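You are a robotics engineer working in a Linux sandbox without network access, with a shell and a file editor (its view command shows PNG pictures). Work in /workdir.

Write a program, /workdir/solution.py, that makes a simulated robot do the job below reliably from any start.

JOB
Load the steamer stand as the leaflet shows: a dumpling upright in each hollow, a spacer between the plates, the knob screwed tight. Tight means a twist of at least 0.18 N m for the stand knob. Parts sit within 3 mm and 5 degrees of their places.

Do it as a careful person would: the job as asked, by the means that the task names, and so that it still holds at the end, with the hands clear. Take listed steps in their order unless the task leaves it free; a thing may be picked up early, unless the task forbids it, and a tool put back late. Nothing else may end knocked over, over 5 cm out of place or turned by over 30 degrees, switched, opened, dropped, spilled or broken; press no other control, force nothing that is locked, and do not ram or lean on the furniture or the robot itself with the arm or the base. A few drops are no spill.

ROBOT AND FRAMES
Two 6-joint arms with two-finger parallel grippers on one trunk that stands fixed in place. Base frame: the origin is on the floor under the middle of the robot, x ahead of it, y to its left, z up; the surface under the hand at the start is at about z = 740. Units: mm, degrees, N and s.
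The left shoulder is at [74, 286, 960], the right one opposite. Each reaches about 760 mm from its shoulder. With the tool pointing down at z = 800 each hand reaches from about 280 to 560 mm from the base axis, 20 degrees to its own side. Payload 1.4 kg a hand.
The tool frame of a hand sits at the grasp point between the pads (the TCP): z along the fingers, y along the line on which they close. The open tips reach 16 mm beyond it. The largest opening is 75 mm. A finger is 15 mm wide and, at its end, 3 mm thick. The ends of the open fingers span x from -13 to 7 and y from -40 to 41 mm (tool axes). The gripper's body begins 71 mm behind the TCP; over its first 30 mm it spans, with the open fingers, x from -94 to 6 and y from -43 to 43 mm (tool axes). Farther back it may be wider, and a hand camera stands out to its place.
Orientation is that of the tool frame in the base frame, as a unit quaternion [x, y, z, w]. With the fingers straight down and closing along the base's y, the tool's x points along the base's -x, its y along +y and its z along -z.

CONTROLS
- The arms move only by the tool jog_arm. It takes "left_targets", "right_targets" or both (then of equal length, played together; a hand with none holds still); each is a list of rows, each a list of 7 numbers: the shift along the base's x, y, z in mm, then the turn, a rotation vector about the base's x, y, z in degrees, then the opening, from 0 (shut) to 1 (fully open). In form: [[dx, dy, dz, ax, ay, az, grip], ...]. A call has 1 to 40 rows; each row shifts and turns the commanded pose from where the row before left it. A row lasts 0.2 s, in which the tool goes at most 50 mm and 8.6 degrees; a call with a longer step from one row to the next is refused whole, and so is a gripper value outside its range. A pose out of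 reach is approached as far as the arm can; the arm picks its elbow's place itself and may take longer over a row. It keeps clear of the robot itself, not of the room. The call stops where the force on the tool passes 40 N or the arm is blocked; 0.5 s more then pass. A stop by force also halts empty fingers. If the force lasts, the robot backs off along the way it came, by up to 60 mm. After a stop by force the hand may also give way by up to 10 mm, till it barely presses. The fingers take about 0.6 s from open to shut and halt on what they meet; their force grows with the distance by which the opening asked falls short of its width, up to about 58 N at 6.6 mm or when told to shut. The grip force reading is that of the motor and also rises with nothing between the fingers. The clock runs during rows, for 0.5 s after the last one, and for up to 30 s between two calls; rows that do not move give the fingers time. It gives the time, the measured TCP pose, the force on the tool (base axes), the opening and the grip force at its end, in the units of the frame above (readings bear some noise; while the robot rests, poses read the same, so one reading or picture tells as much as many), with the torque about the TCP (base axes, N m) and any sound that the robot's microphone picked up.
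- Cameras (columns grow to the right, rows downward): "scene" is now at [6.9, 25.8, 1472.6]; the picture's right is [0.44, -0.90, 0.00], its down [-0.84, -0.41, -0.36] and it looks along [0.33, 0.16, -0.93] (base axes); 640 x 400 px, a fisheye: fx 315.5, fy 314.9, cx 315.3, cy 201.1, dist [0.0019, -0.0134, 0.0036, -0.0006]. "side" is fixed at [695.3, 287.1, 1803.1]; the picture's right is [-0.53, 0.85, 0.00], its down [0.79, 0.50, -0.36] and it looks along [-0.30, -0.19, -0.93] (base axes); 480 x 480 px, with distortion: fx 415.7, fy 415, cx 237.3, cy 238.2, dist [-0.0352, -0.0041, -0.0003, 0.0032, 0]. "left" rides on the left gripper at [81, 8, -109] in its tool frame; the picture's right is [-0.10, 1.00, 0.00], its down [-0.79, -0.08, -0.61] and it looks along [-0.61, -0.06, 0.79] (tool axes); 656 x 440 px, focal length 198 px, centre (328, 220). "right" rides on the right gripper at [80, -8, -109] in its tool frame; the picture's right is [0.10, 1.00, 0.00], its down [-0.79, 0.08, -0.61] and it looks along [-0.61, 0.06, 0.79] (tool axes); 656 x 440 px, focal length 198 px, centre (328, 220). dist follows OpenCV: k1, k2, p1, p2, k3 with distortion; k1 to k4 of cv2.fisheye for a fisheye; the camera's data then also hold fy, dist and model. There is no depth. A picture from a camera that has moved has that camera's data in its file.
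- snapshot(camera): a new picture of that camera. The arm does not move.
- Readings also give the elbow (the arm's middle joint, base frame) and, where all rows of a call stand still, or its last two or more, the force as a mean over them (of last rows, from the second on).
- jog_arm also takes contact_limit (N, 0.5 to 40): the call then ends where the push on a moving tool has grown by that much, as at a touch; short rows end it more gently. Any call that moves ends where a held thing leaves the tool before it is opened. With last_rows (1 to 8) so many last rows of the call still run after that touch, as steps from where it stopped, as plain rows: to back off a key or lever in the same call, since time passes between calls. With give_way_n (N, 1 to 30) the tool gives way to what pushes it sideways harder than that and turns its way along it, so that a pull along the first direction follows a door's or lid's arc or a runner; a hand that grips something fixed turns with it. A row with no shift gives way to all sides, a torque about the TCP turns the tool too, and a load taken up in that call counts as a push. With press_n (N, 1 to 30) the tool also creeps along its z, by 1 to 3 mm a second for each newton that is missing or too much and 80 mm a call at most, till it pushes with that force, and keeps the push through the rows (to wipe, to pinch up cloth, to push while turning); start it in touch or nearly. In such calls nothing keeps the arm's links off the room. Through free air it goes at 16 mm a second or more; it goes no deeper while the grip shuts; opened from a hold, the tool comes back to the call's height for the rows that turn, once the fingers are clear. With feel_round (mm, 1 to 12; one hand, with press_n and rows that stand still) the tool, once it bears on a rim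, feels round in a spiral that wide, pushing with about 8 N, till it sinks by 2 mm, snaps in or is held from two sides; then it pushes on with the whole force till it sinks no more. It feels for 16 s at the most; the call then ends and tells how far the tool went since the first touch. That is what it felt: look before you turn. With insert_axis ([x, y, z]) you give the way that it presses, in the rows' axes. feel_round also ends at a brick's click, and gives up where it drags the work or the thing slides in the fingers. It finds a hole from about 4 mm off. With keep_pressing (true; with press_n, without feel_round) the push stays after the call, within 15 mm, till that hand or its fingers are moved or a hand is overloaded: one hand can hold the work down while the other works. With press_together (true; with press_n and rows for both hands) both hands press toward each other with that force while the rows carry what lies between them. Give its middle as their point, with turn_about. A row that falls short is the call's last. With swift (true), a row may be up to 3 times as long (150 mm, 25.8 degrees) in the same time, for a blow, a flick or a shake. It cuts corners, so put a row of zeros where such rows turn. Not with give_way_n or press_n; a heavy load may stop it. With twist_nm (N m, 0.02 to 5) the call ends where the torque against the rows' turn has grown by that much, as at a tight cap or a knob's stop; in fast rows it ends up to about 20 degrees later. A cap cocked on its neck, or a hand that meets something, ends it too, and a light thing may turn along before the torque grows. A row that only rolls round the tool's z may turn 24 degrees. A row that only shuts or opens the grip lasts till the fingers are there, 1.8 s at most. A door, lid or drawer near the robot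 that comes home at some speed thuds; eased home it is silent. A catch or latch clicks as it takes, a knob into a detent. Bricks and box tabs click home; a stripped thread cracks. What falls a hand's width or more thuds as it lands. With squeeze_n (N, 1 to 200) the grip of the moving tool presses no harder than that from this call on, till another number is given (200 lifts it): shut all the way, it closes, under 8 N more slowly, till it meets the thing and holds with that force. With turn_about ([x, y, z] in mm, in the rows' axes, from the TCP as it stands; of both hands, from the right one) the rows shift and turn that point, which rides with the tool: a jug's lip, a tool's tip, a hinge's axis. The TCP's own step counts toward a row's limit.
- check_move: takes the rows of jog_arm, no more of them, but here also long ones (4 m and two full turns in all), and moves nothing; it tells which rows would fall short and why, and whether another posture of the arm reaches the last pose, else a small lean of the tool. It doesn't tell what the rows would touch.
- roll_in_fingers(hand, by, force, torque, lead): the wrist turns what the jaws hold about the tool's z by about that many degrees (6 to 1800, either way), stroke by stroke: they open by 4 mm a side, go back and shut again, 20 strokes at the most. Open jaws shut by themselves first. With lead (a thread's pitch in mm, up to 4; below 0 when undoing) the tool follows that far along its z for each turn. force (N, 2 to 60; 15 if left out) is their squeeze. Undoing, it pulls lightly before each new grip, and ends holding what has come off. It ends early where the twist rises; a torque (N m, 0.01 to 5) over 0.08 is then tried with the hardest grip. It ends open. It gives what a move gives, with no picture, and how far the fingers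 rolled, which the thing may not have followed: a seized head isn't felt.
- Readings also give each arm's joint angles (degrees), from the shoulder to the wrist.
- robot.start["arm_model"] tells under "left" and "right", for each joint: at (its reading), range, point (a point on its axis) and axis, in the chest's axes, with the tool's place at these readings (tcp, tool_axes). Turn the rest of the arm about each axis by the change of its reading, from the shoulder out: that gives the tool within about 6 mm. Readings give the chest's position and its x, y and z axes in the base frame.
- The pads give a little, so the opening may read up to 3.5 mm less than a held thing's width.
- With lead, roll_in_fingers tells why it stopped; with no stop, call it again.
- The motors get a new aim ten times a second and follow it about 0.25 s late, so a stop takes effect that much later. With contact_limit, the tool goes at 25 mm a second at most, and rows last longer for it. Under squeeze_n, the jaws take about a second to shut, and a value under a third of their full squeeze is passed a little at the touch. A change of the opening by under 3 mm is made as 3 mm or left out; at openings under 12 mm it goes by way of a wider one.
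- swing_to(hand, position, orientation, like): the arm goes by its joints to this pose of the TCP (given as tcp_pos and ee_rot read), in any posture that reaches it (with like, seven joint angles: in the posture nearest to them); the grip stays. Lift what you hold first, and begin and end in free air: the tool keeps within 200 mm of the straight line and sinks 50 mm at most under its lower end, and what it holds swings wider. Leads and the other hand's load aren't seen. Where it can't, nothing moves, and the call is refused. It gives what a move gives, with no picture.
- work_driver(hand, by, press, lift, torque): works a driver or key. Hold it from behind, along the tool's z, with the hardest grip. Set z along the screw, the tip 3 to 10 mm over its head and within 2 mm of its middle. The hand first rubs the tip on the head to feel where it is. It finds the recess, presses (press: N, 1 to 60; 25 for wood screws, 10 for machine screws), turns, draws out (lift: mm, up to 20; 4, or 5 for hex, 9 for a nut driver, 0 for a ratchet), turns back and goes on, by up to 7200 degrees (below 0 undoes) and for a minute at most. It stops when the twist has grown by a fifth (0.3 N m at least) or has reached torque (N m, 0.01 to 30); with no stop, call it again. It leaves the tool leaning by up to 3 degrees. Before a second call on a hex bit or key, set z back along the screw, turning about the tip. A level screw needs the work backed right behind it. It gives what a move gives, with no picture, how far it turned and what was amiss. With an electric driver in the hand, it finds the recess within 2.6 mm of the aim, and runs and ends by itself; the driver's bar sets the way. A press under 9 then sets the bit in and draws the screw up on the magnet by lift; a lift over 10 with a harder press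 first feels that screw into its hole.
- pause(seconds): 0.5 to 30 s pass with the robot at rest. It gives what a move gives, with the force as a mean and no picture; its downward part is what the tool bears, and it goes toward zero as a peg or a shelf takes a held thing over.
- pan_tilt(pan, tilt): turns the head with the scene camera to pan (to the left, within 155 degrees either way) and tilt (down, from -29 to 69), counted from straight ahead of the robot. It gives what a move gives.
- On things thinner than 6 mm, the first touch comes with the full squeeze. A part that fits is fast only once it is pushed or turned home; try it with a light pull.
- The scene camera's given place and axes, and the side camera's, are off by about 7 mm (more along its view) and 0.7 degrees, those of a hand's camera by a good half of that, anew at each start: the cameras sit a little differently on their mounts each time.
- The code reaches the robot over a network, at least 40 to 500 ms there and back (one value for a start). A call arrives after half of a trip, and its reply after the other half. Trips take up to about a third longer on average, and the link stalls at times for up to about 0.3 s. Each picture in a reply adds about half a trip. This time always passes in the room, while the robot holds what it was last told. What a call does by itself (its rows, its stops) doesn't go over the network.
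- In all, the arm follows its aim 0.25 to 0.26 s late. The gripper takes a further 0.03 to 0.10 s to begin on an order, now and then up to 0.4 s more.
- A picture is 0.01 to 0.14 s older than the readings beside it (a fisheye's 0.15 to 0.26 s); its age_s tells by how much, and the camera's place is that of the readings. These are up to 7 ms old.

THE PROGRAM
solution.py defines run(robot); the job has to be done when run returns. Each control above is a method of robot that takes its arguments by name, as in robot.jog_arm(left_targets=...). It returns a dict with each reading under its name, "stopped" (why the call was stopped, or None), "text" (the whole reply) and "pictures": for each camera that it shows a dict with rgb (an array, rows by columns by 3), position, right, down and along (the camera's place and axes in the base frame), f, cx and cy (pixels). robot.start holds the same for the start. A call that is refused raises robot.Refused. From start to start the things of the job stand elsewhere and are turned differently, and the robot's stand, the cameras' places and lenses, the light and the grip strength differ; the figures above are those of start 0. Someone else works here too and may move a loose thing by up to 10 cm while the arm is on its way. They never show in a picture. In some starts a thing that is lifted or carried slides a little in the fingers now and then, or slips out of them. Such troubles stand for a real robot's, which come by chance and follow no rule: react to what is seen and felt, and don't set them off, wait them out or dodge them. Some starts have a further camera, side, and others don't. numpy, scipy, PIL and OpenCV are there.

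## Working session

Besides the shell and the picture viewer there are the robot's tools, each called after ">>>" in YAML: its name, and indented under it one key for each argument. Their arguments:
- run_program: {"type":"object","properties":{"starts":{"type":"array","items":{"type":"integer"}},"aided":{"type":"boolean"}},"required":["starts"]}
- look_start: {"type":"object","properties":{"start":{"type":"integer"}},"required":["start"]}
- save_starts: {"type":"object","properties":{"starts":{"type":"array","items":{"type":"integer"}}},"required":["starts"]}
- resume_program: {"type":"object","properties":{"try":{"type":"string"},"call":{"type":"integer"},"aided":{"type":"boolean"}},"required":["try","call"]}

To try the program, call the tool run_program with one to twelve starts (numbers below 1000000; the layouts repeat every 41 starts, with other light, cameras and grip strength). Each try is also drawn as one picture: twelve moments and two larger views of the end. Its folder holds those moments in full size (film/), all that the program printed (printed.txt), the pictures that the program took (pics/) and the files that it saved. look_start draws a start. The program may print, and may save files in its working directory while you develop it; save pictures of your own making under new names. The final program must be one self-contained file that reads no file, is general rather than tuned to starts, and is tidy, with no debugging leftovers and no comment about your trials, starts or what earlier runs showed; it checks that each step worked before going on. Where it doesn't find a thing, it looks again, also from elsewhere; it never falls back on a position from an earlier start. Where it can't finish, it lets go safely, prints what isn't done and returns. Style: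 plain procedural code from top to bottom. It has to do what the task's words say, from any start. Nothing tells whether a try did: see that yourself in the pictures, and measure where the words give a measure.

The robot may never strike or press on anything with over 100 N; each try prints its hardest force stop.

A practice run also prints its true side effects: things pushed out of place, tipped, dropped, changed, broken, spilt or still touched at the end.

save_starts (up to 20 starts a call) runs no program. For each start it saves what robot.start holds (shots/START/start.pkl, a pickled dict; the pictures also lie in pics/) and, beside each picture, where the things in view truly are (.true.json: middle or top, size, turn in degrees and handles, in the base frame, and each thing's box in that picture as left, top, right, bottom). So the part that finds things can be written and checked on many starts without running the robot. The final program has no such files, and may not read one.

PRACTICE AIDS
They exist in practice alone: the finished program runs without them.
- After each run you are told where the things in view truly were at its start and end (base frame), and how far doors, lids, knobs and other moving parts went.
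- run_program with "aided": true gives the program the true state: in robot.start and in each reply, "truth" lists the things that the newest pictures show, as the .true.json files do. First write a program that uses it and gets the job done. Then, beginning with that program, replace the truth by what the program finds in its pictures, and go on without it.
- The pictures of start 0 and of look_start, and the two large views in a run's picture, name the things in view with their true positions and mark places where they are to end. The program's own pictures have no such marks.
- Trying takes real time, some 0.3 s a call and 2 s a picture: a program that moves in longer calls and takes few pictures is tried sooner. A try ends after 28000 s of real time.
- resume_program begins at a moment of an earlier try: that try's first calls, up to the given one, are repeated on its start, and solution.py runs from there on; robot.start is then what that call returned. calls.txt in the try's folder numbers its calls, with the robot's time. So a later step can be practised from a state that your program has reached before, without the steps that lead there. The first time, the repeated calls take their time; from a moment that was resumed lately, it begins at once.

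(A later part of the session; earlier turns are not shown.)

```bash
cd /workdir && cat src/p2_motion.py && cat src/p4_things.py
```

```text
# ---------------------------------------------------------------- moving

JAW_SPAN = 75.0
WEIGHT = {"stand": 0.33, "plate": 0.22, "spacer": 0.06, "knob": 0.02, "dumpling": 0.03}
PARKED = np.array([-60.0, -15, 100, 65, 90, 0])


def new_arm(name, start):
    side = 1 if name == "left" else -1
    model = start["arm_model"][name]
    low, high = np.array(model["range"], float)[JOINTS].T
    arm = Record(name=name, side=side, low=low, high=high, errors=ERRORS[:, 0].copy(),
                 foot=np.array([60.0, 300.0 * side, 960.0]), drift=np.zeros(3), way=np.zeros(6),
                 q=None, opening=JAW_SPAN, shut=False, squeeze=200, load=None, bears=0.0, view=None,
                 trailing=TRAILING[:, 0].T.copy(), trailing_doubt=TRAILING[:, 1].T[:, :, None] ** 2 * np.eye(5))
    read_arm(arm, start)
    arm.aim = arm.q.copy()
    picture = start["pictures"][name]
    place, axes, _ = forward(arm, arm.q)
    arm.lens = axes.T @ (np.array(picture["position"]) - place)
    arm.lens_axes = axes.T @ camera_axes(picture)
    return arm


def read_arm(arm, reply):
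    axes = Rotation.from_quat(reply[arm.name + "_ee_rot"]).as_matrix()
    q = inverse(arm, np.array(reply[arm.name + "_tcp_pos"]), axes)
    if arm.q is not None:
        arm.way = np.clip(arm.way + (q - arm.q) / 0.15 * (abs(q - arm.q) > 0.12), -1, 1)
    arm.q = q
    arm.width, arm.pinch = reply[arm.name + "_width"], reply[arm.name + "_finger_force"]
    arm.force = np.array(reply[arm.name + "_contact_force"])
    arm.torque = np.array(reply[arm.name + "_torque"])


def tool_pose(arm):
    return true_pose(arm, arm.q, arm.way)


def send(arm, aims, **options):
    """Play a list of commanded joint angles as rows of jog_arm. Returns the last reply."""
    for first in range(0, len(aims), 40):
        chain = np.vstack([arm.aim, aims[first:first + 40]])
        places, axes, _ = forward(arm, chain)
        turns = turn_of(axes[1:] @ axes[:-1].transpose(0, 2, 1))
        rows = np.c_[np.diff(places, axis=0), turns, np.full(len(turns), arm.opening / JAW_SPAN)]
        try:
            reply = W.robot.jog_arm(**{arm.name + "_targets": rows.tolist()}, **options)
        except W.robot.Refused as refusal:
            raise Trouble(f"a move of the {arm.name} arm was refused: {refusal}")
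        arm.aim = chain[-1]
        for each in W.arms.values():
            read_arm(each, reply)
        if reply["stopped"] or "out of reach" in reply["text"]:
            arm.aim = arm.q.copy()
            if not reply["stopped"]:  # rows count from the commanded pose, so that has to be known again
                with suppress(W.robot.Refused):
                    W.robot.swing_to(hand=arm.name, position=reply[arm.name + "_tcp_pos"],
                                     orientation=reply[arm.name + "_ee_rot"], like=np.insert(arm.q, 2, 0).tolist())
            raise Trouble(f"the {arm.name} arm stopped short: {reply['stopped'] or 'out of reach'}")
    return reply


def trailing_terms(arm, q, way):
    own, borne = gravity_torques(arm, q)
    return np.stack([way + 0 * own, way * abs(own + borne), 1 + 0 * own, own, borne], -1)


def trailing(arm, q, way):
    """How far the command has to lead the joints while they move this way (-1 to 1)."""
    return (trailing_terms(arm, q, way) * arm.trailing).sum(-1)


def learn_trailing(arm, way):
    """Refine the model of the joints that have just moved (way is 0 for the others)."""
    terms = trailing_terms(arm, arm.q, way)
    for n in np.flatnonzero(way):
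        gain = arm.trailing_doubt[n] @ terms[n]
        spread = gain @ terms[n] + 0.04
        surprise = arm.aim[n] - arm.q[n] - terms[n] @ arm.trailing[n]
        arm.trailing[n] += gain / spread * np.clip(surprise, -2 * spread ** 0.5, 2 * spread ** 0.5)
        arm.trailing_doubt[n] -= np.outer(gain, gain) / spread
        arm.trailing_doubt[n, 2, 2] += 0.0005


def follow(arm, path, pace=1.0, free=True):
    """Go along a dense path of motor angles, leading each joint by its friction."""
    path = np.vstack([arm.q, path])
    places, axes, _ = forward(arm, path)
    effort = np.maximum.reduce([length(np.diff(places, axis=0)) / 36,
                                length(turn_of(axes[1:] @ axes[:-1].transpose(0, 2, 1))) / 5.5,
                                abs(np.diff(path, axis=0)).max(1) / 9])
    progress = np.r_[0, np.cumsum(effort / pace + 1e-6)]
    count = int(np.ceil(1.2 * progress[-1])) + 1
    eased = progress[-1] * np.interp(np.arange(1, count + 1) / count, [0, 0.1, 0.8, 1], [0, 0.06, 0.88, 1])
    goals = np.stack([np.interp(eased, progress, joint) for joint in path.T], 1)
    steps = np.diff(np.vstack([arm.q, goals]), axis=0)
    middle = trailing(arm, arm.q, 0)
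    way = np.clip((arm.aim - arm.q - middle) / (trailing(arm, arm.q, 1) - middle), -1, 1)
    ways = []
    for step in steps:
        way = np.clip(way + step / 0.08, -1, 1)
        ways.append(way)
    aims = np.clip(goals + trailing(arm, goals, np.array(ways)), arm.low + 0.3, arm.high - 0.3)
    reply = send(arm, within_row_limits(arm, np.vstack([aims, aims[-1]])))
    if free:
        learn_trailing(arm, way * (way * steps[-3:].sum(0) > 0.7) * (abs(way) == 1))
    return reply


def within_row_limits(arm, aims):
    """Split the steps that are too long for one row."""
    chain = np.vstack([arm.aim, aims])
    places, axes, _ = forward(arm, chain)
    parts = np.maximum(length(np.diff(places, axis=0)) / 46, length(turn_of(axes[1:] @ axes[:-1].transpose(0, 2, 1))) / 8)
    return np.vstack([np.linspace(a, b, int(n) + 2)[1:] for a, b, n in zip(chain, chain[1:], parts)])


def straight_line(start, goal, count):
    """Poses from one (place, axes) to another, the first left out."""
    share = np.arange(1, count + 1)[:, None] / count
    return start[0] + share * (goal[0] - start[0]), turn(share * turn_of(goal[1] @ start[1].T)) @ start[1]


def through(arm, places, axes):
    """Motor angles along a row of poses, with the gears' play on the side that each joint moves to."""
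    plain = motor_angles(arm, places, axes)
    if spare_angle(arm, plain[-1]) < 0 or spare_angle(arm, plain).min() < min(spare_angle(arm, arm.q) - 1, 0):
        raise NoWay(f"the {arm.name} arm cannot reach {np.round(places[-1])}")
    way, last, path = arm.way, motor_angles(arm, *tool_pose(arm)), []
    for q in plain:
        way = np.clip(way + (q - last) / 0.15, -1, 1)
        path.append(q - arm.errors[3] * way)
        last = q


def glide(arm, place, axes=None, pace=0.4, free=True):
    """Move the tool in a straight line."""
    now = tool_pose(arm)
    goal = (place, now[1] if axes is None else axes)
    count = int(max(length(place - now[0]) / 3, length(turn_of(goal[1] @ now[1].T)))) + 1
    return follow(arm, through(arm, *straight_line(now, goal, count)), pace, free)


def come_down(arm, place, axes, within, point):
    """Lower a point of the tool to where a pose puts it, within so many mm sideways and in height.

    The joints stick and slip. So the tool also pitches a little on its way, which keeps them all
    moving, and a miss is mended by a fresh approach rather than by a nudge.
    """
    outward, target = toward(bearing(place - arm.foot)), place + axes @ point
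    pitched = turn(np.outer([3, -3, 1.5, -1.5, 0], np.cross(UP, outward))) @ axes
    starts = motor_angles(arm, target + 14 * UP - pitched @ point, pitched)
    run_up = abs(starts - motor_angles(arm, place, axes))[:, 1:4].min(1) + 100 * np.minimum(spare_angle(arm, starts) - 1.5, 0)
    start, lead = pitched[np.argmax(run_up)], 0.8 * UP + 0.5 * outward
    for attempt in range(5):
        glide(arm, target + lead + 14 * UP - start @ point, start)
        glide(arm, place + lead, axes, 0.2)
        now, now_axes = tool_pose(arm)
        miss = target - now - now_axes @ point
        note("down", miss, arm.force)
        if length(miss[:2]) < within[0] + 0.15 * attempt and abs(miss[2]) < within[1] + 0.15 * attempt:
            return
        lead += np.clip(0.6 * miss, -2, 2)
    raise Trouble(f"the {arm.name} hand keeps missing its aim")


def touch_down(arm, place, axes):
    """Lower a held part till it rests on what is under it."""
    for depth in (1, 3, 5):
        glide(arm, place - depth * UP, axes, 0.1, False)
        note("touch", miss_of(arm, place, axes), arm.force)
        if tool_pose(arm)[0][2] < place[2] + 1.2:
            return
    if tool_pose(arm)[0][2] > place[2] + 3.5:
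        raise Trouble(f"the {arm.load.kind} does not go all the way down")


def jaws(arm, opening, squeeze=None):
    """Bring the jaws to a width, pressing no harder than a squeeze in N."""
    options = {} if squeeze in (None, arm.squeeze) else {"squeeze_n": squeeze}
    send(arm, [np.clip(arm.q + trailing(arm, arm.q, 0), arm.low + 0.3, arm.high - 0.3)])
    arm.opening, arm.shut, arm.squeeze = opening, squeeze is not None, options.get("squeeze_n", arm.squeeze)
    for rows in (5 if arm.shut else 1, 1, 1, 1):
        before = arm.width
        with suppress(Trouble):  # dough that gives way counts as having left the fingers
            send(arm, [arm.aim] * rows, **options)
        if abs(arm.width - opening) < 1.5 or abs(arm.width - before) < 0.4:
            break
        options = {}


# ---------------------------------------------------------------- shapes

# Every part is round. Its outline is given as (radius, height above its base).
PROFILES = {
    "stand": [(62, 2.6), (13.5, 15), (12, 22)],
    "rod": [(4, 0), (4, 168)],
    "plate": [(63, 0), (76, 11), (84, 11), (84, 12.2), (12, 12.2), (12, 28)],
    "spacer": [(11, 0), (11, 23), (10, 24)],
    "knob": [(11, 0), (11, 9), (14.7, 13), (14.7, 29), (12, 32)],
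    "dumpling": [(12, 0), (15.8, 2.5), (18.2, 6.5), (19.2, 11.5), (18.8, 16), (16.8, 21.5), (12.8, 27), (7.5, 32), (3.2, 36), (1.5, 39)]}
HEIGHT = {kind: profile[-1][1] for kind, profile in PROFILES.items()}
RADIUS = {kind: max(r for r, _ in profile) for kind, profile in PROFILES.items()}
WAIST = {"stand": 2.6, "plate": 12.2, "spacer": 12.0, "knob": 21.0, "dumpling": 11.5}  # where each is widest
FALLEN = {"spacer": [90], "knob": [84, 180], "dumpling": [128]}  # the leans at which the small parts can lie
DECK = 12.2
HOLLOWS = 50 * toward(45 + 90.0 * np.arange(4)) + 3 * UP
STEAM_HOLES = np.array([r * toward(90.0 * k + angle) + DECK * UP for k in range(4)
                        for r, angle in [(58, 0), (66, -5), (66, 5), (75, -9), (75, 0), (75, 9)]])
PLEATS, PLEATED, PLEAT_ANGLES = 11, 0.33, np.arange(66) * 360 / 66
PLEAT_POINTS = np.array([np.interp(z, [15, 21, 27, 33], [16.9, 14.7, 10.5, 5.2]) * toward(PLEAT_ANGLES) + z * UP for z in np.arange(13, 30, 2.0)])
COUNT = {"stand": 1, "plate": 3, "spacer": 2, "knob": 1, "dumpling": 12}
NEAR = 45.0  # distances beyond this are of no interest


def surface_points(kind, around):
    return np.array([r * toward(a) + z * UP for r, z in PROFILES[kind] for a in np.arange(around) * 360 / around])


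def distance_table(kind):
    """Signed distance to a part's surface by radius and height, in half millimetres."""
    half = np.array(PROFILES[kind], np.float32)
    polygon = np.vstack([half, half[::-1] * np.float32([-1, 1])])
    return np.array([[-cv2.pointPolygonTest(polygon, (r, z), True) for z in np.arange(-NEAR, HEIGHT[kind] + NEAR, 0.5)]
                     for r in np.arange(0, RADIUS[kind] + NEAR, 0.5)])


CLOUDS = {kind: surface_points(kind, 72) for kind in PROFILES}
DISTANCES = {kind: distance_table(kind) for kind in PROFILES}


def new_thing(kind, place, axes=None):
    """A part; it is done once it is in its place, and sure once it is known which way up it is."""
    return Record(kind=kind, place=np.array(place, float), axes=np.eye(3) if axes is None else axes,
                  done=False, sure=False, tilt=None)


def on_thing(thing, points):
    return thing.place + points @ thing.axes.T


def surface_distance(thing, points):
    local = (points - thing.place) @ thing.axes
    return map_coordinates(DISTANCES[thing.kind], [2 * length(local[..., :2]), 2 * (local[..., 2] + NEAR)], order=1, mode="nearest")


def lean_of(thing):
    return np.degrees(np.arccos(np.clip(thing.axes[2, 2], -1, 1)))


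def waist_of(thing):
    return on_thing(thing, WAIST[thing.kind] * UP)


def support_height(kind, places):
    """The level that a part rests on at these places: the table, the tray's leaf or, if it is small, a plate."""
    level = TABLE + 4.0 * (plan_value(W.room_on_leaf, places) > 0)
    for plate in W.things:
        if plate.kind == "plate" and kind in FALLEN:
            off = length((places[..., None, :] - on_thing(plate, HOLLOWS))[..., :2]).min(-1)
            over = length((places - plate.place)[..., :2]) < RADIUS["plate"]
            level = np.maximum(level, over * (plate.place[2] + np.interp(off, [7, 22], [HOLLOWS[0, 2], DECK])))
    return level


def resting(kind, place, axes=np.eye(3)):
    """A part with these axes that touches down with its waist over a place."""
    height = support_height(kind, place) - (CLOUDS[kind] @ axes[2]).min() * (axes[2, 2] < 1)
    return new_thing(kind, at_height(place - WAIST[kind] * axes[:, 2], height), axes)


def with_rod(things):
    return things + [new_thing("rod", thing.place, thing.axes) for thing in things if thing.kind == "stand"]


def hand_blocks(side, width):
    """The gripper as convex blocks in the tool's axes, each the corners of a lower and an upper rectangle."""
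    def rectangle(x0, x1, y0, y1, z):
        return [(x0, y0, z), (x1, y0, z), (x1, y1, z), (x0, y1, z)]
    gap, lens = width / 2, 8 * side
    blocks = [[rectangle(-8, 7, s * gap, s * (gap + 3), 16), rectangle(-13, 7, s * gap, s * (gap + 6.5), 0)] for s in (1, -1)]
    blocks += [[rectangle(-13, 7, s * gap, s * (gap + 6.5), 0), rectangle(-66, 7, s * (gap + 2), s * (gap + 24), -62)] for s in (1, -1)]
    boxes = [(-94, 7, -gap - 24, gap + 24, -63, -72), (-94, 6, -43, 43, -72, -101), (-72, -16, -28, 28, -101, -200),
             (-16, 78, lens - 9, lens + 9, -118, -130), (75, 100, lens - 13, lens + 13, -108, -134)]
    return np.array(blocks + [[rectangle(*box[:4], box[4]), rectangle(*box[:4], box[5])] for box in boxes], float)


# ---------------------------------------------------------------- seeing the parts

def ramp(value, zero, one):
    return np.clip((value - zero) / (one - zero), 0, 1)


def classify(view):
    """Grade each pixel as pale (steel, dough), brass, dark or leaf, with the table's red as the standard."""
    table = table_mask(view) > 0
    standard = np.median(view.rgb[table], 0) if table.sum() > 2000 else np.float32([110, 62, 53])
    red, green, blue = np.moveaxis(cv2.GaussianBlur(view.rgb, (0, 0), 0.5) * np.float32([110, 62, 53]) / standard + 0.5, -1, 0)
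    dark = ramp(np.maximum(red, green), 78, 36)
    leaf = ramp(red / green, 0.98, 0.74) * ramp(blue / green, 0.85, 0.7)
    pale = ramp(green / red, 0.66, 0.88) * (1 - leaf)
    brass = ramp(blue / green, 0.72, 0.4) * ramp(red / green, 1.0, 1.15)
    view.grades = {"leaf": leaf, "spacer": brass, "knob": np.maximum(dark, pale * ramp(green, 110, 80)),
                   "plate": pale, "stand": pale, "dumpling": pale * (1 - dark),
                   "table": 1 - np.maximum.reduce([pale, brass, dark, leaf])}


def paint(mask, view, points, border):
    hull = cv2.convexHull(np.clip(np.round(project(view, points)), -5000, 5000).astype(np.int32))
    cv2.fillConvexPoly(mask, hull, 0)
    cv2.polylines(mask, [hull], True, 0, 2 * border + 1)


def in_sight(view, others):
    """1 where a pixel shows neither the gripper nor one of these things."""
    mask = np.ones(view.rgb.shape[:2], np.float32)
    if view.camera in HANDS:
        place, axes = view.tool
        for block in hand_blocks(W.arms[view.camera].side, view.width)[:7]:
            paint(mask, view, place + block.reshape(-1, 3) @ axes.T, 2)
    for other in with_rod(others):
        points = on_thing(other, CLOUDS[other.kind][::3])
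        if ((points - view.place) @ view.axes[:, 2]).min() > 15:
            paint(mask, view, points, 1)
    return mask


def outline(view, thing, count=80):
    """Points of a thing that make its silhouette, and the outward normals there in the picture."""
    cloud = on_thing(thing, CLOUDS[thing.kind])
    pixels = project(view, cloud)
    loop = cv2.convexHull(pixels.astype(np.float32), returnPoints=False).ravel()
    steps = pixels[np.roll(loop, -1)] - pixels[loop]
    run = np.r_[0, np.cumsum(length(steps))]
    at = np.interp((np.arange(count) + 0.5) / count * run[-1], run, np.arange(len(run)))
    edge = np.minimum(at.astype(int), len(loop) - 1)
    points = cloud[loop][edge] + (at - edge)[:, None] * (cloud[np.roll(loop, -1)] - cloud[loop])[edge]
    real = surface_distance(thing, points) < 0.5
    return points[real], (unit(steps)[edge] @ np.array([[0, -1], [1, 0]]))[real]


def moved(thing, change, pivot):
    """A thing shifted (first three numbers) and turned about a pivot (last three)."""
    rotation = turn(change[3:])
    return new_thing(thing.kind, pivot + change[:3] + rotation @ (thing.place - pivot), rotation @ thing.axes)


def pixel_slopes(view, points, freedom, pivot):
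    """How the pixels of points move with each freedom, a row of shift and turn."""
    motion = freedom[:, None, :3] + np.cross(np.radians(freedom[:, None, 3:]), points - pivot)
    return np.moveaxis(project(view, points + 0.01 * motion) - project(view, points), 0, -1) * 100


def fit_outline(view, thing, freedom, others=(), pivot=None):
    """Move a thing till its silhouette fits. Returns it, the share of the outline in sight, and the share of that which fits."""
    pivot = thing.place if pivot is None else pivot
    mask, grade = in_sight(view, list(others)), view.grades[thing.kind].astype(np.float32)
    scale = view.focal[0] / length(thing.place - view.place)
    amounts = np.zeros(len(freedom))
    for reach in (12, 6, 3, 1.5, 1.5):
        points, normals = outline(view, moved(thing, amounts @ freedom, pivot))
        span = int(2 * min(reach, 0.7 * RADIUS[thing.kind]) * scale) + 7
        along = np.arange(-span, span + 1) / 2
        lines = project(view, points)[:, None] + along[:, None] * normals[:, None]
        values, clear = sample(grade, lines, 0), sample(mask, lines, 0) > 0.9
        sums = np.pad(np.cumsum(values, 1), ((0, 0), (1, 0))) / 5
        inside, outside = sums[:, 5:-5] - sums[:, :-10], sums[:, 10:] - sums[:, 5:-5]
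        usable = np.lib.stride_tricks.sliding_window_view(clear, 10, axis=1).all(-1)
        where = along[4:-5] + 0.25
        best = np.argmax((inside - outside) * usable - 0.15 * abs(where) / along[-1], 1)[:, None]
        contrast = np.take_along_axis((inside - outside) * usable, best, 1)[:, 0]
        miss = where[best[:, 0]] + 2.5 * (np.take_along_axis(inside + outside, best, 1)[:, 0] - 1).clip(-0.3, 0.3)
        slope = np.einsum("nk,nkf->nf", normals, pixel_slopes(view, points, freedom, pivot))
        start, left = amounts, miss
        for tolerance in (reach * scale, 0.5 * reach * scale, 0.3 * reach * scale + 0.3):
            weight = ramp(contrast, 0.3, 0.55) / (1 + (left / tolerance) ** 2)
            amounts = np.linalg.solve(slope.T * weight @ slope + np.eye(len(freedom)), slope.T * weight @ (miss + slope @ start))
            left = miss - slope @ (amounts - start)
    seen = usable[:, len(where) // 2]
    fits = seen & (contrast > 0.35) & (abs(left) < 0.8 + 0.9 * scale)
    found = moved(thing, amounts @ freedom, pivot)
    found.misfit = (np.where(fits, abs(left) / (0.8 + 0.9 * scale), 1) @ seen + 1) / (seen.sum() + 1)
    return found, seen.mean(), fits.sum() / max(seen.sum(), 1)


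def fit_holes(view, plate, freedom, others=(), search=6.0, yaws=np.arange(-45, 45, 1.0)):
    """Move a plate till its steam holes fit. Returns it and the number of holes that do."""
    grey = cv2.GaussianBlur(np.log(view.rgb.mean(2) + 8), (0, 0), 0.5)
    size = 2 * int(2.6 * view.focal[0] / length(plate.place - view.place)) + 3
    spots = cv2.morphologyEx(grey, cv2.MORPH_BLACKHAT, np.ones((size, size))) * in_sight(view, list(others))
    flat = sample(spots, project(view, on_thing(plate, level_grid((0, 0), 100, 1.0, DECK))), 0)
    flat = np.minimum(flat, 0.6)
    flat = cv2.GaussianBlur(flat, (0, 0), 1.2) - cv2.GaussianBlur(flat, (0, 0), 3.0)
    shifts = (square(search, 1.0) + [100, 100, 0])[:, None]
    scores = np.array([sample(flat, shifts + STEAM_HOLES @ about(2, yaw).T, 0).sum(1) for yaw in yaws])
    yaw, shift = np.unravel_index(np.argmax(scores), scores.shape)
    found = new_thing("plate", on_thing(plate, shifts[shift, 0] - [100, 100, 0]), plate.axes @ about(2, yaws[yaw]))
    pivot, amounts = on_thing(found, 20 * UP), np.zeros(len(freedom))
    patch = square(4, 0.5)[length(square(4, 0.5)) <= 4]
    for tolerance in (2.0, 1.0, 0.4, 0.3):
        now = moved(found, amounts @ freedom, pivot)
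        points = on_thing(now, STEAM_HOLES)
        pixels = project(view, points[:, None] + patch @ now.axes.T)
        values = sample(spots, pixels, 0)
        peak = values.max(1)
        core = np.maximum(values - 0.4 * peak[:, None], 0) + 1e-9
        miss = (core[..., None] * pixels).sum(1) / core.sum(1)[:, None] - project(view, points)
        round_spot = (peak > 0.15) & ((core > 1e-6).mean(1) < 0.5)
        weight = round_spot / (1 + (length(miss) / tolerance) ** 2) ** 2 / 0.04
        slope = pixel_slopes(view, points, freedom, pivot)
        amounts = np.linalg.solve(np.einsum("n,nki,nkj->ij", weight, slope, slope) + np.eye(len(freedom)),
                                  np.einsum("n,nki,nk->i", weight, slope, miss + slope @ amounts))
    return moved(found, amounts @ freedom, pivot), int((round_spot & (length(miss) < 0.5)).sum())


def fit_pleats(view, dumpling, shifts, others=(), squash=np.eye(3)):
    """Shift a dumpling till its pleats fit. Returns it and their score, which passes PLEATED where they do."""
    scale = view.focal[0] / length(dumpling.place - view.place)
    grey, mask = np.log(view.rgb.mean(2) + 8), in_sight(view, list(others))
    creases = (cv2.GaussianBlur(grey, (0, 0), 1.6 * scale) - cv2.GaussianBlur(grey, (0, 0), max(0.45 * scale, 0.5))).clip(-0.04, 0.04)
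    points = dumpling.place + PLEAT_POINTS @ (squash @ dumpling.axes).T
    normals = unit(np.cross(np.gradient(points, axis=1), np.gradient(points, axis=0)))
    facing = ramp((normals * unit(view.place - points)).sum(-1), 0.2, 0.5)
    facing[0, 0] += 1e-6
    waves = np.exp(1j * PLEATS * np.radians(PLEAT_ANGLES + 0 * facing))[facing > 0]
    pixels = project(view, points[facing > 0] + shifts[:, None])
    weight, values = facing[facing > 0] * sample(mask, pixels, 0), sample(creases, pixels, 0)
    values -= ((values * weight).sum(1) / (weight.sum(1) + 1e-6))[:, None]
    first, second = (values * weight) @ waves, (values * weight) @ waves ** 2
    strength = abs(first) + (second * np.conj(unit(first[:, None])[:, 0]) ** 2).real
    scores = strength / np.sqrt(((values ** 2 + 1e-5) * weight).sum(1) * max(facing.sum(), 150) + 1e-9)
    peak = np.maximum(scores - 0.85 * scores.max(), 1e-9) * (length(shifts - shifts[np.argmax(scores)]) < 2.5)
    return new_thing("dumpling", dumpling.place + peak @ shifts / peak.sum(), dumpling.axes), scores.max()


def square(half, step=0.75):
    """Level shifts in all directions."""
    return level_grid((0, 0), half, step, 0).reshape(-1, 3)


SINKING = 30 * np.eye(6)[2:3]
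SLIDING = 30 * np.eye(6)[:2]
SLIDING_AND_SPINNING = np.diag([30, 30, 0.3, 0.1, 0.1, 30])


def resting_axes(kind, step):
    """The ways in which a small part can rest: upright, or fallen toward bearings a step apart."""
    return [np.eye(3)] + [about(2, way) @ about(1, lean) for lean in FALLEN[kind]
                          for way in range(0, 180 if kind == "spacer" else 360, step if lean < 180 else 360)]


def identify(view, kind, place, others):
    """The resting pose in which a small part best fits the picture near a place; None if none does."""
    options = []
    for axes in resting_axes(kind, 12):
        guess = resting(kind, place, axes)
        found, seen, fits = fit_outline(view, guess, SLIDING, others)
        good = seen > 0.4 and fits > 0.6 and length(found.place - guess.place) < 15
        if kind == "dumpling":
            found, score = fit_pleats(view, found if good else guess, square(4.5), others)
            options.append((score - PLEATED - 0.04 * (axes[2, 2] < 1), found))
        elif good:
            options.append((0.5 - found.misfit + 0.03 * (axes[2, 2] == 1), found))
    merit, found = max(options, key=lambda option: option[0], default=(0, None))
    note("identify", kind, ['%.2f %d %d' % (m, lean_of(t), bearing(t.axes[:, 2])) for m, t in sorted(options, key=lambda o: -o[0])[:4]], options and '%.2f' % options[0][0])
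    return found if merit > 0 else None


def scan_for_dumpling(view, plate, others):
    """A dumpling anywhere on a plate, where only its pleats set it off from the steel; or None."""
    places = plate.place + square(76, 2.0)[length(square(76, 2.0)) < 76]
    shifts = places - places[0]
    shifts[:, 2] = support_height("dumpling", places) - support_height("dumpling", places[0])
    found, score = max((fit_pleats(view, resting("dumpling", places[0], axes), shifts, others)
                        for axes in resting_axes("dumpling", 24)), key=lambda option: option[1])
    note("scan %.2f" % score, found.place, lean_of(found))
    return identify(view, "dumpling", waist_of(found), others) if score > 0.8 * PLEATED else None


def find_shapes(view, kind, middle, half, others=(), level=TABLE):
    """Things of a kind's colour and size within a square of a level, the best fitting first."""
    radius = RADIUS[kind]
    grid = level_grid(middle, half + 2 * radius, radius / 7, level + min(0.5 * HEIGHT[kind], 0.8 * radius))
    pixels = project(view, grid)
    flat, clear = sample(view.grades[kind].astype(np.float32), pixels, 0), sample(in_sight(view, list(others)), pixels, 0)
    away = length(level_grid((0, 0), 12, 1, 0)) / 7
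    disc, ring = (cv2.filter2D(flat * clear, -1, np.float32(k)) / (cv2.filter2D(clear, -1, np.float32(k)) + 0.1 * k.sum())
                  for k in (away < 0.8, (away > 1.25) & (away < 1.7)))
    score = disc - ring
    peaks = (score == cv2.dilate(score, np.ones((11, 11)))) & (score > 0.3)
    found = []
    for value, spot in sorted(zip(score[peaks], grid[peaks]), key=lambda pair: -pair[0])[:40]:
        guess = resting(kind, spot) if level == TABLE else new_thing(kind, at_height(spot, level))
        thing, seen, fits = fit_outline(view, guess, SLIDING, others)
        thing, seen, fits = fit_outline(view, thing, SLIDING, others) if fits > 0.3 else (thing, seen, fits)
        if seen > 0.4 and fits > 0.5 and all(length(thing.place - other.place) > radius for _, other in found):
            found.append((fits * (1 + seen) + value / 4, thing))
    return [thing for _, thing in sorted(found, key=lambda pair: -pair[0])]


# ---------------------------------------------------------------- the layout, from the head camera

PLAN = level_grid((450, 100), 900, 4.0, TABLE)  # the cells of the maps of the table


def plan_value(cells, points):
    index = np.clip(np.rint((points[..., :2] - PLAN[0, 0, :2]) / 4).astype(int), 0, len(PLAN) - 1)
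    return cells[index[..., 1], index[..., 0]]


def distance_from(cells):
    return 4 * cv2.distanceTransform(np.uint8(~cells), cv2.DIST_L2, 5) - 2


def largest_patch(cells):
    _, labels, stats, _ = cv2.connectedComponentsWithStats(np.uint8(cells))
    return labels == 1 + np.argmax(stats[1:, cv2.CC_STAT_AREA]) if len(stats) > 1 else cells


def filled(polygon):
    corners = np.rint((polygon.reshape(-1, 2) - PLAN[0, 0, :2]) / 4).astype(np.int32)
    return cv2.fillConvexPoly(np.zeros(PLAN.shape[:2], np.uint8), corners, 1) > 0


def head_view(pan=10, tilt=55):
    W.robot.pan_tilt(pan=pan, tilt=tilt)
    W.robot.pause(seconds=0.5)
    view = new_view("scene")
    locate_view(view, 60)
    classify(view)
    return view


def map_fixtures(view):
    """Map the table's extent, the tray and whatever else stands in the way."""
    pixels = project(view, PLAN)
    bare, leaf, pale = (sample(view.grades[name].astype(np.float32), pixels, 0) > 0.5 for name in ("table", "leaf", "plate"))
    table = filled(cv2.convexHull(np.float32(PLAN[largest_patch(cv2.erode(np.uint8(bare), np.ones((3, 3))))][:, :2])))
    leaf = largest_patch(sample(view.grades["leaf"].astype(np.float32), project(view, PLAN + 4 * UP), 0) * table > 0.5)
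    if leaf.sum() < 1000:
        raise Trouble("the tray is not in sight")
    middle, size, angle = cv2.minAreaRect(np.float32(PLAN[leaf][:, :2]))
    leaf, tray = (filled(cv2.boxPoints((middle, np.add(size, rim), angle))) for rim in (0, 30))
    unknown = cv2.morphologyEx(np.uint8(table & pale & ~tray), cv2.MORPH_CLOSE, np.ones((5, 5))) > 0
    leaflet = largest_patch(unknown)
    leaflet = filled(cv2.convexHull(np.float32(PLAN[leaflet][:, :2]))) if leaflet.sum() > 2200 else leaflet & False
    crossbar = (PLAN[..., 0] < 166) & (abs(PLAN[..., 1]) < 430)
    shoulders = np.minimum(*(length((PLAN - arm.foot)[..., :2]) for arm in W.arms.values())) < 65
    W.walls = [(distance_from(tray & ~leaf), 0, TABLE + 13), (distance_from(leaflet), 0, TABLE + 240),
               (distance_from(crossbar), 805, 882), (distance_from(shoulders), 805, 1010)]
    W.on_table = table
    W.room_on_table = np.minimum(distance_from(~table) - 10, distance_from(tray | leaflet))
    W.room_on_leaf = distance_from(~leaf)
```

```bash
cd /workdir && cat src/p7_job.py
```

```text
# ---------------------------------------------------------------- planning a transfer

def ways_to_put(kind, base, rise):
    """Every arm and hold that can lower such a part onto base, with the cost of each heading."""
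    ways, solids = [], [thing for thing in obstacles() if thing not in astray()]
    for arm in W.arms.values():
        for rank, tilt in enumerate(HOLDS[kind].tilts):
            load = ideal_load(kind, tilt)
            costs = heading_costs(arm, load, base, rise, HOLDS[kind].slack / 2, solids) + HOLDS[kind].reluctance * rank
            if np.isfinite(costs.min()):
                ways.append(Record(arm=arm, load=load, costs=costs))
    return ways


def ways_to_screw():
    """Every arm and hold that gives the knob long strokes; it is put on where a stroke begins."""
    ways = []
    for arm in W.arms.values():
        for rank, tilt in enumerate(HOLDS["knob"].tilts[:4]):
            load = ideal_load("knob", tilt)
            first, last = stroke_range(arm, load)
            if first - last > 80:
                costs = np.where(abs(wrap(HEADINGS - first + 10)) <= 5, 1200 / (first - last) + 0.2 * rank, np.inf)
                ways.append(Record(arm=arm, load=load, costs=costs))
    return ways


def best_transfer(thing, ways, yaw=None):
    """The cheapest way that can also pick the thing up, with the heading for that; or None."""
    best = None
    for way in sorted(ways, key=lambda way: way.costs.min()):
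        if best and way.costs.min() + 3.8 > best.cost:
            break
        spin = 0 if yaw is None else wrap(yaw - yaw_of(thing), 90)
        picks = heading_costs(way.arm, way.load, thing.place, HOVER, HOLDS[thing.kind].slack, obstacles(thing), HEADINGS - spin)
        total = picks[:, None] + way.costs + abs(wrap(HEADINGS[:, None] - HEADINGS)) / 400
        if yaw is not None:
            total[(HEADINGS[:, None] - HEADINGS) % 90 != 0] = np.inf
        if np.isfinite(total.min()) and (best is None or total.min() < best.cost):
            best = Record(**vars(way), cost=total.min(), thing=thing, pick=HEADINGS[np.argmin(total.min(1))] - spin)
    return best


def best_heading(arm, base, rise, yaw=None):
    """The handiest heading for lowering the part that is held onto base."""
    headings = HEADINGS
    if yaw is not None:
        headings = yaw - yaw_of(in_room(arm.load, pose_for(arm.load, base, 0.0))) + np.arange(0, 360, 90)
    now = bearing(tool_pose(arm)[1][:, 1]) - 90
    costs = heading_costs(arm, arm.load, base, rise, HOLDS[arm.load.kind].slack / 2, obstacles(), headings)
    if not np.isfinite(costs.min()):
        raise Trouble(f"the {arm.load.kind} cannot be put in its place as it is held")
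    return headings[np.argmin(costs + abs(wrap(headings - now)) / 400)]


def reach_costs(arm, load, bases):
    """How awkward it is for the joints alone to take a part from each of these places."""
    headings = bearing(bases - arm.foot)[:, None] + np.arange(-90, 91, 30)
    places, axes = pose_for(load, bases[:, None], headings)
    spare = np.minimum(*(spare_angle(arm, motor_angles(arm, places + up * UP, axes)) for up in (0, HOVER))).max(1)
    return np.where(spare > 3, 60 / np.clip(spare, 3, 25), np.inf)


def free_places(thing):
    """Where a part could be put, and what speaks against each place; dumplings belong on the leaf."""
    step = 2 if thing.kind == "stand" else 4
    places = PLAN[::step, ::step].reshape(-1, 3)
    on_leaf = plan_value(W.room_on_leaf, places) * (thing.kind == "dumpling")
    room = np.maximum(plan_value(W.room_on_table, places), on_leaf) - RADIUS[thing.kind]
    for other in obstacles(thing):
        radii = sum(RADIUS["plate" if kind == "stand" else kind] for kind in (thing.kind, other.kind))
        room = np.minimum(room, length((places - other.place)[:, :2]) - radii)
    costs = 2.5 * ramp(room, 40, 12) + 12 * (on_leaf <= 0) * (thing.kind == "dumpling")
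    return (places + 4 * UP * (on_leaf > 0)[:, None])[room > 10], costs[room > 10]


def bases_at(places, load):
    """Where a load's base is as it touches down at these places."""
    return places if load.tilt is None else places - UP * (CLOUDS[load.kind] @ (attitude(0, load.tilt) @ load.axes)[2]).min()


def best_put(arm, load, thing, places, costs, then=None):
    """The cheapest of the most promising places, as cost, base and heading. A hold that has to work there next is given as load and turn."""
    best, bases, costs = (np.inf, None, None), bases_at(places, load), costs.copy()
    for _ in range(24):
        n = np.argmin(costs)
        if not costs[n] + 3.8 < best[0]:
            break
        puts = sum(heading_costs(arm, hold, bases[n], HOVER, HOLDS[thing.kind].slack, obstacles(thing), HEADINGS + turned)
                   for hold, turned in [(load, 0)] + ([then] if then else []))
        best = min(best, (costs[n] + puts.min(), bases[n], HEADINGS[np.argmin(puts)]), key=lambda option: option[0])
        costs[length(places - places[n]) < (20 if np.isfinite(puts.min()) else 35)] = np.inf
    return best


def shift_thing(thing, places, wishes):
    """Move a loose part to one of these places; wishes gives the cost of each."""
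    options = []
    for arm in W.arms.values():
        for rank, tilt in enumerate(HOLDS[thing.kind].tilts):
            load = ideal_load(thing.kind, tilt)
            picks = heading_costs(arm, load, thing.place, HOVER, HOLDS[thing.kind].slack, obstacles(thing))
            if np.isfinite(picks.min()):
                costs = wishes + reach_costs(arm, load, places) + picks.min() + 0.3 * HOLDS[thing.kind].reluctance * rank
                options.append((costs, arm, load, HEADINGS[np.argmin(picks)]))
    best = None
    for costs, arm, load, pick in sorted(options, key=lambda option: option[0].min()):
        if best is None or costs.min() + 3.8 < best[0]:
            cost, place, put = best_put(arm, load, thing, places, costs)
            if np.isfinite(cost) and (best is None or cost < best[0]):
                best = cost, arm, load, pick, place, put
    if best is None:
        raise Trouble(f"neither arm can move the {thing.kind}")
    _, arm, load, pick, place, put = best
    note("SHIFT", thing.kind, thing.place, "->", place, arm.name, "tilt %.0f" % tilt_of(load), pick, put, "cost %.1f" % best[0])
    if hover_over(arm, thing, load, pick):
        take(arm, thing, load, pick)
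        put_down(arm, place, put)


def set_aside(arm):
    """Put what the hand holds down on a free place nearby."""
    places, cramped = free_places(arm.load.thing)
    costs = cramped + reach_costs(arm, arm.load, bases_at(places, arm.load)) + length(places - tool_pose(arm)[0]) / 150
    cost, base, heading = best_put(arm, arm.load, arm.load.thing, places, costs)
    if not np.isfinite(cost):
        raise Trouble(f"there is no place to put the {arm.load.kind} down")
    arm.load.thing.sure = False
    put_down(arm, base, heading)


def set_upright(thing):
    """Pitch a fallen part up by a right angle, from where it rights itself; or first lay it so that the hand can."""
    places, cramped = free_places(thing)
    lean, pointing = lean_of(thing), bearing(thing.axes[:, 2])
    alike = HEADINGS[::3] if lean > 150 else [0, 180] if thing.kind == "spacer" else [0]
    twins = [(way, resting(thing.kind, waist_of(thing), about(2, way) @ about(1, lean))) for way in pointing + np.array(alike)]
    for first, last, side in [(50, -40, 180), (-40, 50, 0)] + [(tilt, tilt, side) for tilt in (0, 25, 45) for side in (0, 180)]:
        for arm in sorted(W.arms.values(), key=lambda arm: length(thing.place - arm.foot)):
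            load = fallen_load(twins[0][1], twins[0][0] + side, first)
            picks = [heading_costs(arm, load, twin.place, HOVER, HOLDS[thing.kind].slack, obstacles(thing), np.array([way + side]))[0] for way, twin in twins]
            if not np.isfinite(min(picks)):
                continue
            way, twin = twins[np.argmin(picks)]
            pitched = Record(**{**vars(load), "tilt": last})
            then = (fallen_load(twin, way + 180, 50), 180 - side) if first == last else None
            costs = cramped / 2 + reach_costs(arm, pitched, bases_at(places, pitched)) + length(places - thing.place) / 150
            cost, base, heading = best_put(arm, pitched, thing, places, costs, then)
            if np.isfinite(cost):
                note("UPRIGHT", thing.kind, thing.place, lean, way, "->", base, arm.name, first, last, side, heading, "cost %.1f %.1f" % (min(picks), cost))
                thing.place, thing.axes = twin.place, twin.axes
                if hover_over(arm, thing, load, way + side):
                    take(arm, thing, load, way + side)
                    arm.load.tilt = last
                    put_down(arm, bases_at(at_height(base, support_height(thing.kind, base)), arm.load), heading)
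                return
    raise Trouble(f"neither arm can set the fallen {thing.kind} upright")


def bring_nearer(thing, ways):
    """Stand a part where one of these ways can pick it up."""
    places, cramped = free_places(thing)
    wishes = np.min([np.minimum(reach_costs(way.arm, way.load, places), length(places - way.arm.foot) / 10) + way.costs.min() for way in ways], 0)
    away = length(places - thing.place)
    shift_thing(thing, places, wishes + cramped + away / 300 + 99 * (away < 30))


def fetch(kind, ways, yaw=None):
    """Pick up the handiest part of a kind, after bringing one within reach if need be. Returns the arm."""
    for arm in W.arms.values():
        if arm.load and arm.load.kind == kind and arm.load.tilt is None:
            return arm
        if arm.load:
            set_aside(arm)
    if not ways:
        raise Trouble(f"neither arm can put the {kind} in its place")
    for _ in range(10):
        urgent = [thing for thing in loose(kind) if thing in astray() or lean_of(thing) > 20 or not thing.sure]
        things = sorted(urgent or loose(kind), key=lambda thing: (lean_of(thing) < 20, length(thing.place - W.stand.place)))
        if not things:
            raise Trouble(f"no {kind} has been found")
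        if lean_of(things[0]) > 20:
            set_upright(things[0])
            continue
        plans = [plan for plan in (best_transfer(thing, ways, yaw) for thing in things[:4]) if plan]
        plan = min(plans, key=lambda plan: plan.cost + things.index(plan.thing) / 2, default=None)
        if plan is None or plan.cost > min(way.costs.min() for way in ways) + 16:
            bring_nearer(things[0], ways)
            continue
        note("FETCH", kind, plan.thing.place, plan.arm.name, "tilt %.0f" % tilt_of(plan.load), "pick %.0f" % plan.pick, "cost %.1f" % plan.cost)
        if hover_over(plan.arm, plan.thing, plan.load, plan.pick):
            take(plan.arm, plan.thing, plan.load, plan.pick)
            return plan.arm
    raise Trouble(f"no {kind} could be brought within reach")


# ---------------------------------------------------------------- the steps of the job

def stand_cost(places):
    near, far = np.sort([length((places - arm.foot)[..., :2]) for arm in W.arms.values()], 0)
    return np.maximum(near - 365, 0) / 5 + np.maximum(310 - near, 0) / 5 + np.maximum(far - 400, 0) / 40


def place_stand():
    """Move the stand to where the arms can work from above its rod."""
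    if "stand" in missing():
        raise Trouble("the stand has not been found")
    empty_hands()
    places, cramped = free_places(W.stand)
    wishes = stand_cost(places) + cramped + length(places - W.stand.place) / 100
    if stand_cost(W.stand.place) > wishes.min() + 2 + W.stand_moves:
        W.stand_moves += 1
        shift_thing(W.stand, places, wishes)
    else:
        W.stand.done = True


def add_plate():
    near = min(W.arms.values(), key=lambda arm: length(W.stand.place - arm.foot))
    yaw = yaw_of(stack("plate")[0]) if stack("plate") else bearing(W.stand.place - near.foot)
    rise = (rod_top() - seat())[2] + 22
    arm = fetch("plate", ways_to_put("plate", seat(), rise), yaw)
    thread_on(arm, best_heading(arm, seat(), rise, yaw), yaw)


def twist_of_top_plate():
    return wrap(yaw_of(stack("plate")[0]) - yaw_of(stack("plate")[-1]), 90)


def turn_plate():
    """Turn the empty top plate on the rod till its hollows lie over those of the first."""
    plate, twist = stack("plate")[-1], twist_of_top_plate()
    rise, load, solids = rod_top()[2] - plate.place[2] + 22, ideal_load("plate", HOLDS["plate"].tilts[0]), obstacles(plate)
    costs = {name: sum(heading_costs(arm, load, plate.place, rise, HOLDS["plate"].slack, solids, HEADINGS + turned) for turned in (0, twist))
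             for name, arm in W.arms.items()}
    arm = W.arms[min(costs, key=lambda name: costs[name].min())]
    if not np.isfinite(costs[arm.name].min()):
        raise Trouble("neither arm can turn the top plate")
    heading = HEADINGS[np.argmin(costs[arm.name])]
    make_room_for(arm)
    jaws(arm, HOLDS["plate"].width + HOLDS["plate"].slack)
    travel(arm, *pose_for(load, plate.place + rise * UP, heading))
    spot_stand(look(arm))
    glide(arm, *pose_for(load, plate.place + 14 * UP, heading))
    come_down(arm, *pose_for(load, plate.place, heading), (2.5, 2.2), load.place)
    grip(arm, plate, load)
    glide(arm, *pose_for(load, plate.place + UP, heading + twist), 0.3, False)
    let_go(arm, plate.place)
    leave_rod(arm)


def add_spacer():
    rise = (rod_top() - seat())[2] + 22
    arm = fetch("spacer", ways_to_put("spacer", seat(), rise))
    thread_on(arm, best_heading(arm, seat(), rise))


def add_dumpling():
    number = empty_hollows()[0]
    arm = fetch("dumpling", ways_to_put("dumpling", hollows()[number], HOVER))
    nest(arm, number, best_heading(arm, hollows()[number], HOVER))


def add_knob():
    arm = fetch("knob", ways_to_screw())
    onto_rod(arm, stroke_range(arm, arm.load)[0])
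    knob = arm.load.thing
    knob.place, knob.done, W.turned = seat() + THREAD_LENGTH * UP, True, 0.0
    screw_tight(arm, ideal_load("knob", tilt_of(arm.load)))


def tighten_knob():
    """Take up the screwing again with the knob already on the rod."""
    way = min(ways_to_screw(), key=lambda way: way.costs.min(), default=None)
    if way is None:
        raise Trouble("neither arm can turn the knob")
    make_room_for(way.arm)
    jaws(way.arm, HOLDS["knob"].width + HOLDS["knob"].slack)
    place, axes = pose_for(way.load, stack("knob")[0].place, stroke_range(way.arm, way.load)[0])
    travel(way.arm, place + 30 * UP, axes)
    screw_tight(way.arm, way.load)


def next_kind():
    """The kind of part that the leaflet asks for next; None once all are on."""
    plates, spacers = len(stack("plate")), len(stack("spacer"))
    if not stack("stand"):
        return "stand"
    if plates and empty_hollows():
        return "dumpling"
    if plates < COUNT["plate"]:
        return "plate" if plates == spacers else "spacer"
    return None if stack("knob") else "knob"


def next_step():
    """What is to be done next; None when all is done."""
    if stack("plate") and len(empty_hollows()) == 4 and abs(twist_of_top_plate()) > 3.5:
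        return turn_plate
    steps = {"stand": place_stand, "plate": add_plate, "dumpling": add_dumpling, "spacer": add_spacer, "knob": add_knob}
    return steps[next_kind()] if next_kind() else None if W.tight else tighten_knob


# ---------------------------------------------------------------- searching and recovering

def missing():
    return [kind for kind in COUNT if sum(thing.kind == kind for thing in W.things) < COUNT[kind]]


def welcome(found):
    """Take in a part that a search has turned up, unless it cannot be there."""
    level = support_height(found.kind, found.place)
    others = [other for other in obstacles() if other.place[2] + HEIGHT[other.kind] > level and not lies_on(other, found.kind, found.place)]
    apart = all(length((waist_of(found) - waist_of(other))[:2]) > 0.8 * (RADIUS[found.kind] + RADIUS[other.kind]) for other in others)
    mirage = sum(other.kind == found.kind and length(other.place - found.place) < 12 for other in W.mirages) > 2
    if found.kind in missing() and apart and not mirage and plan_value(W.on_table, found.place):
        found.sure = found.sure or not W.surveyed
        W.things.append(found)
        W.stand = found if found.kind == "stand" else W.stand
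        note("found", found.kind, found.place, lean_of(found), vs_truth(found))


def search_rod(view, kind):
    """Take in a part that has slipped from the fingers and down the rod."""
    guess = new_thing(kind, seat() + THREAD_LENGTH * UP * (kind == "knob"))
    if kind == "plate":
        found, holes = fit_holes(view, guess, SLIDING_AND_SPINNING, [new_thing("rod", W.stand.place)])
        guess.axes, guess.done = about(2, yaw_of(found)), holes >= 9
    else:
        found, seen, fits = fit_outline(view, guess, SINKING)
        guess.done = seen > 0.4 and fits > 0.6 and length(found.place - guess.place) < 5
    note("on the rod?", kind, guess.done, found.place - guess.place, vs_truth(guess))
    if guess.done:
        W.things.append(guess)


def search_plate(view, plate):
    """Take in the small parts that lie on a plate."""
    for kind in set(missing()) & set(FALLEN):
        others = in_the_way(view, kind, plate.place)
        if kind == "dumpling":
            candidates = [scan_for_dumpling(view, plate, others)]
        else:
            candidates = [identify(view, kind, found.place, others) for found in find_shapes(view, kind, plate.place, 70, others, plate.place[2] + 7)[:2]]
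        for found in candidates:
            if found and lies_on(plate, kind, found.place):
                found.sure = True
                welcome(found)


def search_view(view):
    """Take in the missing parts that a picture shows."""
    def close_to(place):
        offset = place - view.place
        return view.camera in HANDS and length(offset) < 330 and unit(offset) @ view.axes[:, 2] > 0.65

    if stack("stand") and not W.stand_lost and close_to(seat()):
        if next_kind() in ("plate", "spacer", "knob") and next_kind() in missing() and length((W.lost_at - seat())[:2]) < 30:
            search_rod(view, next_kind())
    for plate in stack("plate")[-1:] * (not W.stand_lost) + loose("plate"):
        if close_to(plate.place):
            search_plate(view, plate)
            if plate.done and not W.stand_lost:
                for dumpling in [thing for thing in obstacles() if thing.kind == "dumpling" and thing.place[2] > plate.place[2] and lies_on(plate, "dumpling", thing.place)]:
                    if spot(view, dumpling):
                        dumpling.done = sits_right(dumpling, 3.5 if dumpling.done else 2.3)
    for kind in missing():
        for found in find_shapes(view, kind, (450, 100), 600, obstacles() + held_things(view) if W.surveyed else ()):
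            welcome(found)
    if W.stand_lost:
        top = (stack("plate") or [W.stand])[-1]
        others = [thing for thing in obstacles() if not thing.done] + held_things(view)
        for found in find_shapes(view, top.kind, top.place, 130, others, top.place[2])[:1]:
            shift = found.place - top.place
            for thing in stack():
                thing.place = thing.place + shift
            W.stand_lost, W.stand.done = False, top is not W.stand
            note("found the stand", shift, view.camera)


def search_views():
    """Pictures for a search: with the hands as they are, with the head, of each plate, then from all round."""
    for arm in W.arms.values():
        if not parked(arm):
            yield look(arm)
    plates = sorted(stack("plate")[-1:] + loose("plate"), key=lambda plate: length((plate.place - W.lost_at)[:2]))
    if stack("stand") and not W.stand_lost and length((W.lost_at - seat())[:2]) < 110:
        yield from islice(views_of(seat()), 2)
    make_room_for(None)
    yield head_view(10, 55)
    for plate in plates if set(missing()) & set(FALLEN) else ():
        yield from islice(views_of(plate.place + DECK * UP), 3)
    make_room_for(None)
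    yield head_view(-15, 62)
    yield head_view(35, 62)
    stations = [(arm, *survey_pose(arm, *station)) for arm in W.arms.values() for station in SURVEY]
    for arm, place, axes in sorted(stations, key=lambda station: (length(station[0].foot - W.lost_at), length(station[1] - W.lost_at))):
        make_room_for(arm)
        with suppress(NoWay):
            travel(arm, place + 25 * UP, axes)
            yield look(arm)


def search():
    views = search_views()
    while (missing() or W.stand_lost) and (view := next(views, None)):
        search_view(view)
    if W.stand_lost:
        raise Trouble("the search has not found the stand")


def clear_hands():
    """After a step has failed: let go of what is in its place or has left the fingers, and lift the hands clear."""
    for arm in W.arms.values():
        if arm.load and arm.load.thing.done:
            let_go(arm, arm.load.thing.place)
        elif arm.load and not still_holds(arm):
            arm.load.thing.place = in_room(arm.load, tool_pose(arm)).place
            lose(arm.load.thing)
            arm.load, arm.bears = None, 0.0
        if arm.shut and not arm.load:
            jaws(arm, min(max(arm.width + 14, 36), JAW_SPAN))
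        if not parked(arm):
            lift_clear(arm, 0)


def empty_hands():
    for arm in W.arms.values():
        if arm.load:
            set_aside(arm)


def work():
    """Take the steps in their order; after one that fails, find out how things lie and go on from there."""
    failures = in_a_row = 0
    while in_a_row or next_step():
        checkpoint()
        try:
            if in_a_row:
                clear_hands()
                search()
                if in_a_row % 2 == 0:
                    empty_hands()
            if next_step():
                next_step()()
            in_a_row = 0
        except Trouble as trouble:
            failures, in_a_row = failures + 1, in_a_row + 1
            if in_a_row > 8 or failures > 50:
                raise
            print(f"Trying again: {trouble}.")


def wake(robot):
    vars(W).clear()
    vars(W).update(robot=robot, random=np.random.default_rng(0), arms={name: new_arm(name, robot.start) for name in HANDS},
                   lean=np.zeros(3), fit=np.zeros(79), sightings={name: [] for name in HANDS},
                   map_places=np.zeros((0, 2)), map_looks=np.zeros((0, 128), np.float32), things=[], mirages=[], surveyed=False,
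                   stand=None, stand_moves=0, stand_lost=False, lost_at=np.array([450, 100, TABLE]), turned=0.0, tight=False)


def survey():
    """Map the table and find the parts."""
    view = head_view()
    map_fixtures(view)
    search_view(view)
    W.surveyed = True
    search()


def run(robot):
    wake(robot)
    try:
        calibrate()
        survey()
        work()
        print("The steamer stand is loaded and its knob is tight.")
    except Trouble as trouble:
        left = [f"{COUNT[kind] - len(stack(kind))} x {kind}" for kind in list(COUNT)[1:] if len(stack(kind)) < COUNT[kind]]
        print(f"Giving up: {trouble}. Not done: {', '.join(left + ['tightening the knob'])}.")
    if W.surveyed:
        for wind_down in (clear_hands, empty_hands, lambda: make_room_for(None)):
            with suppress(Trouble):
                wind_down()
```

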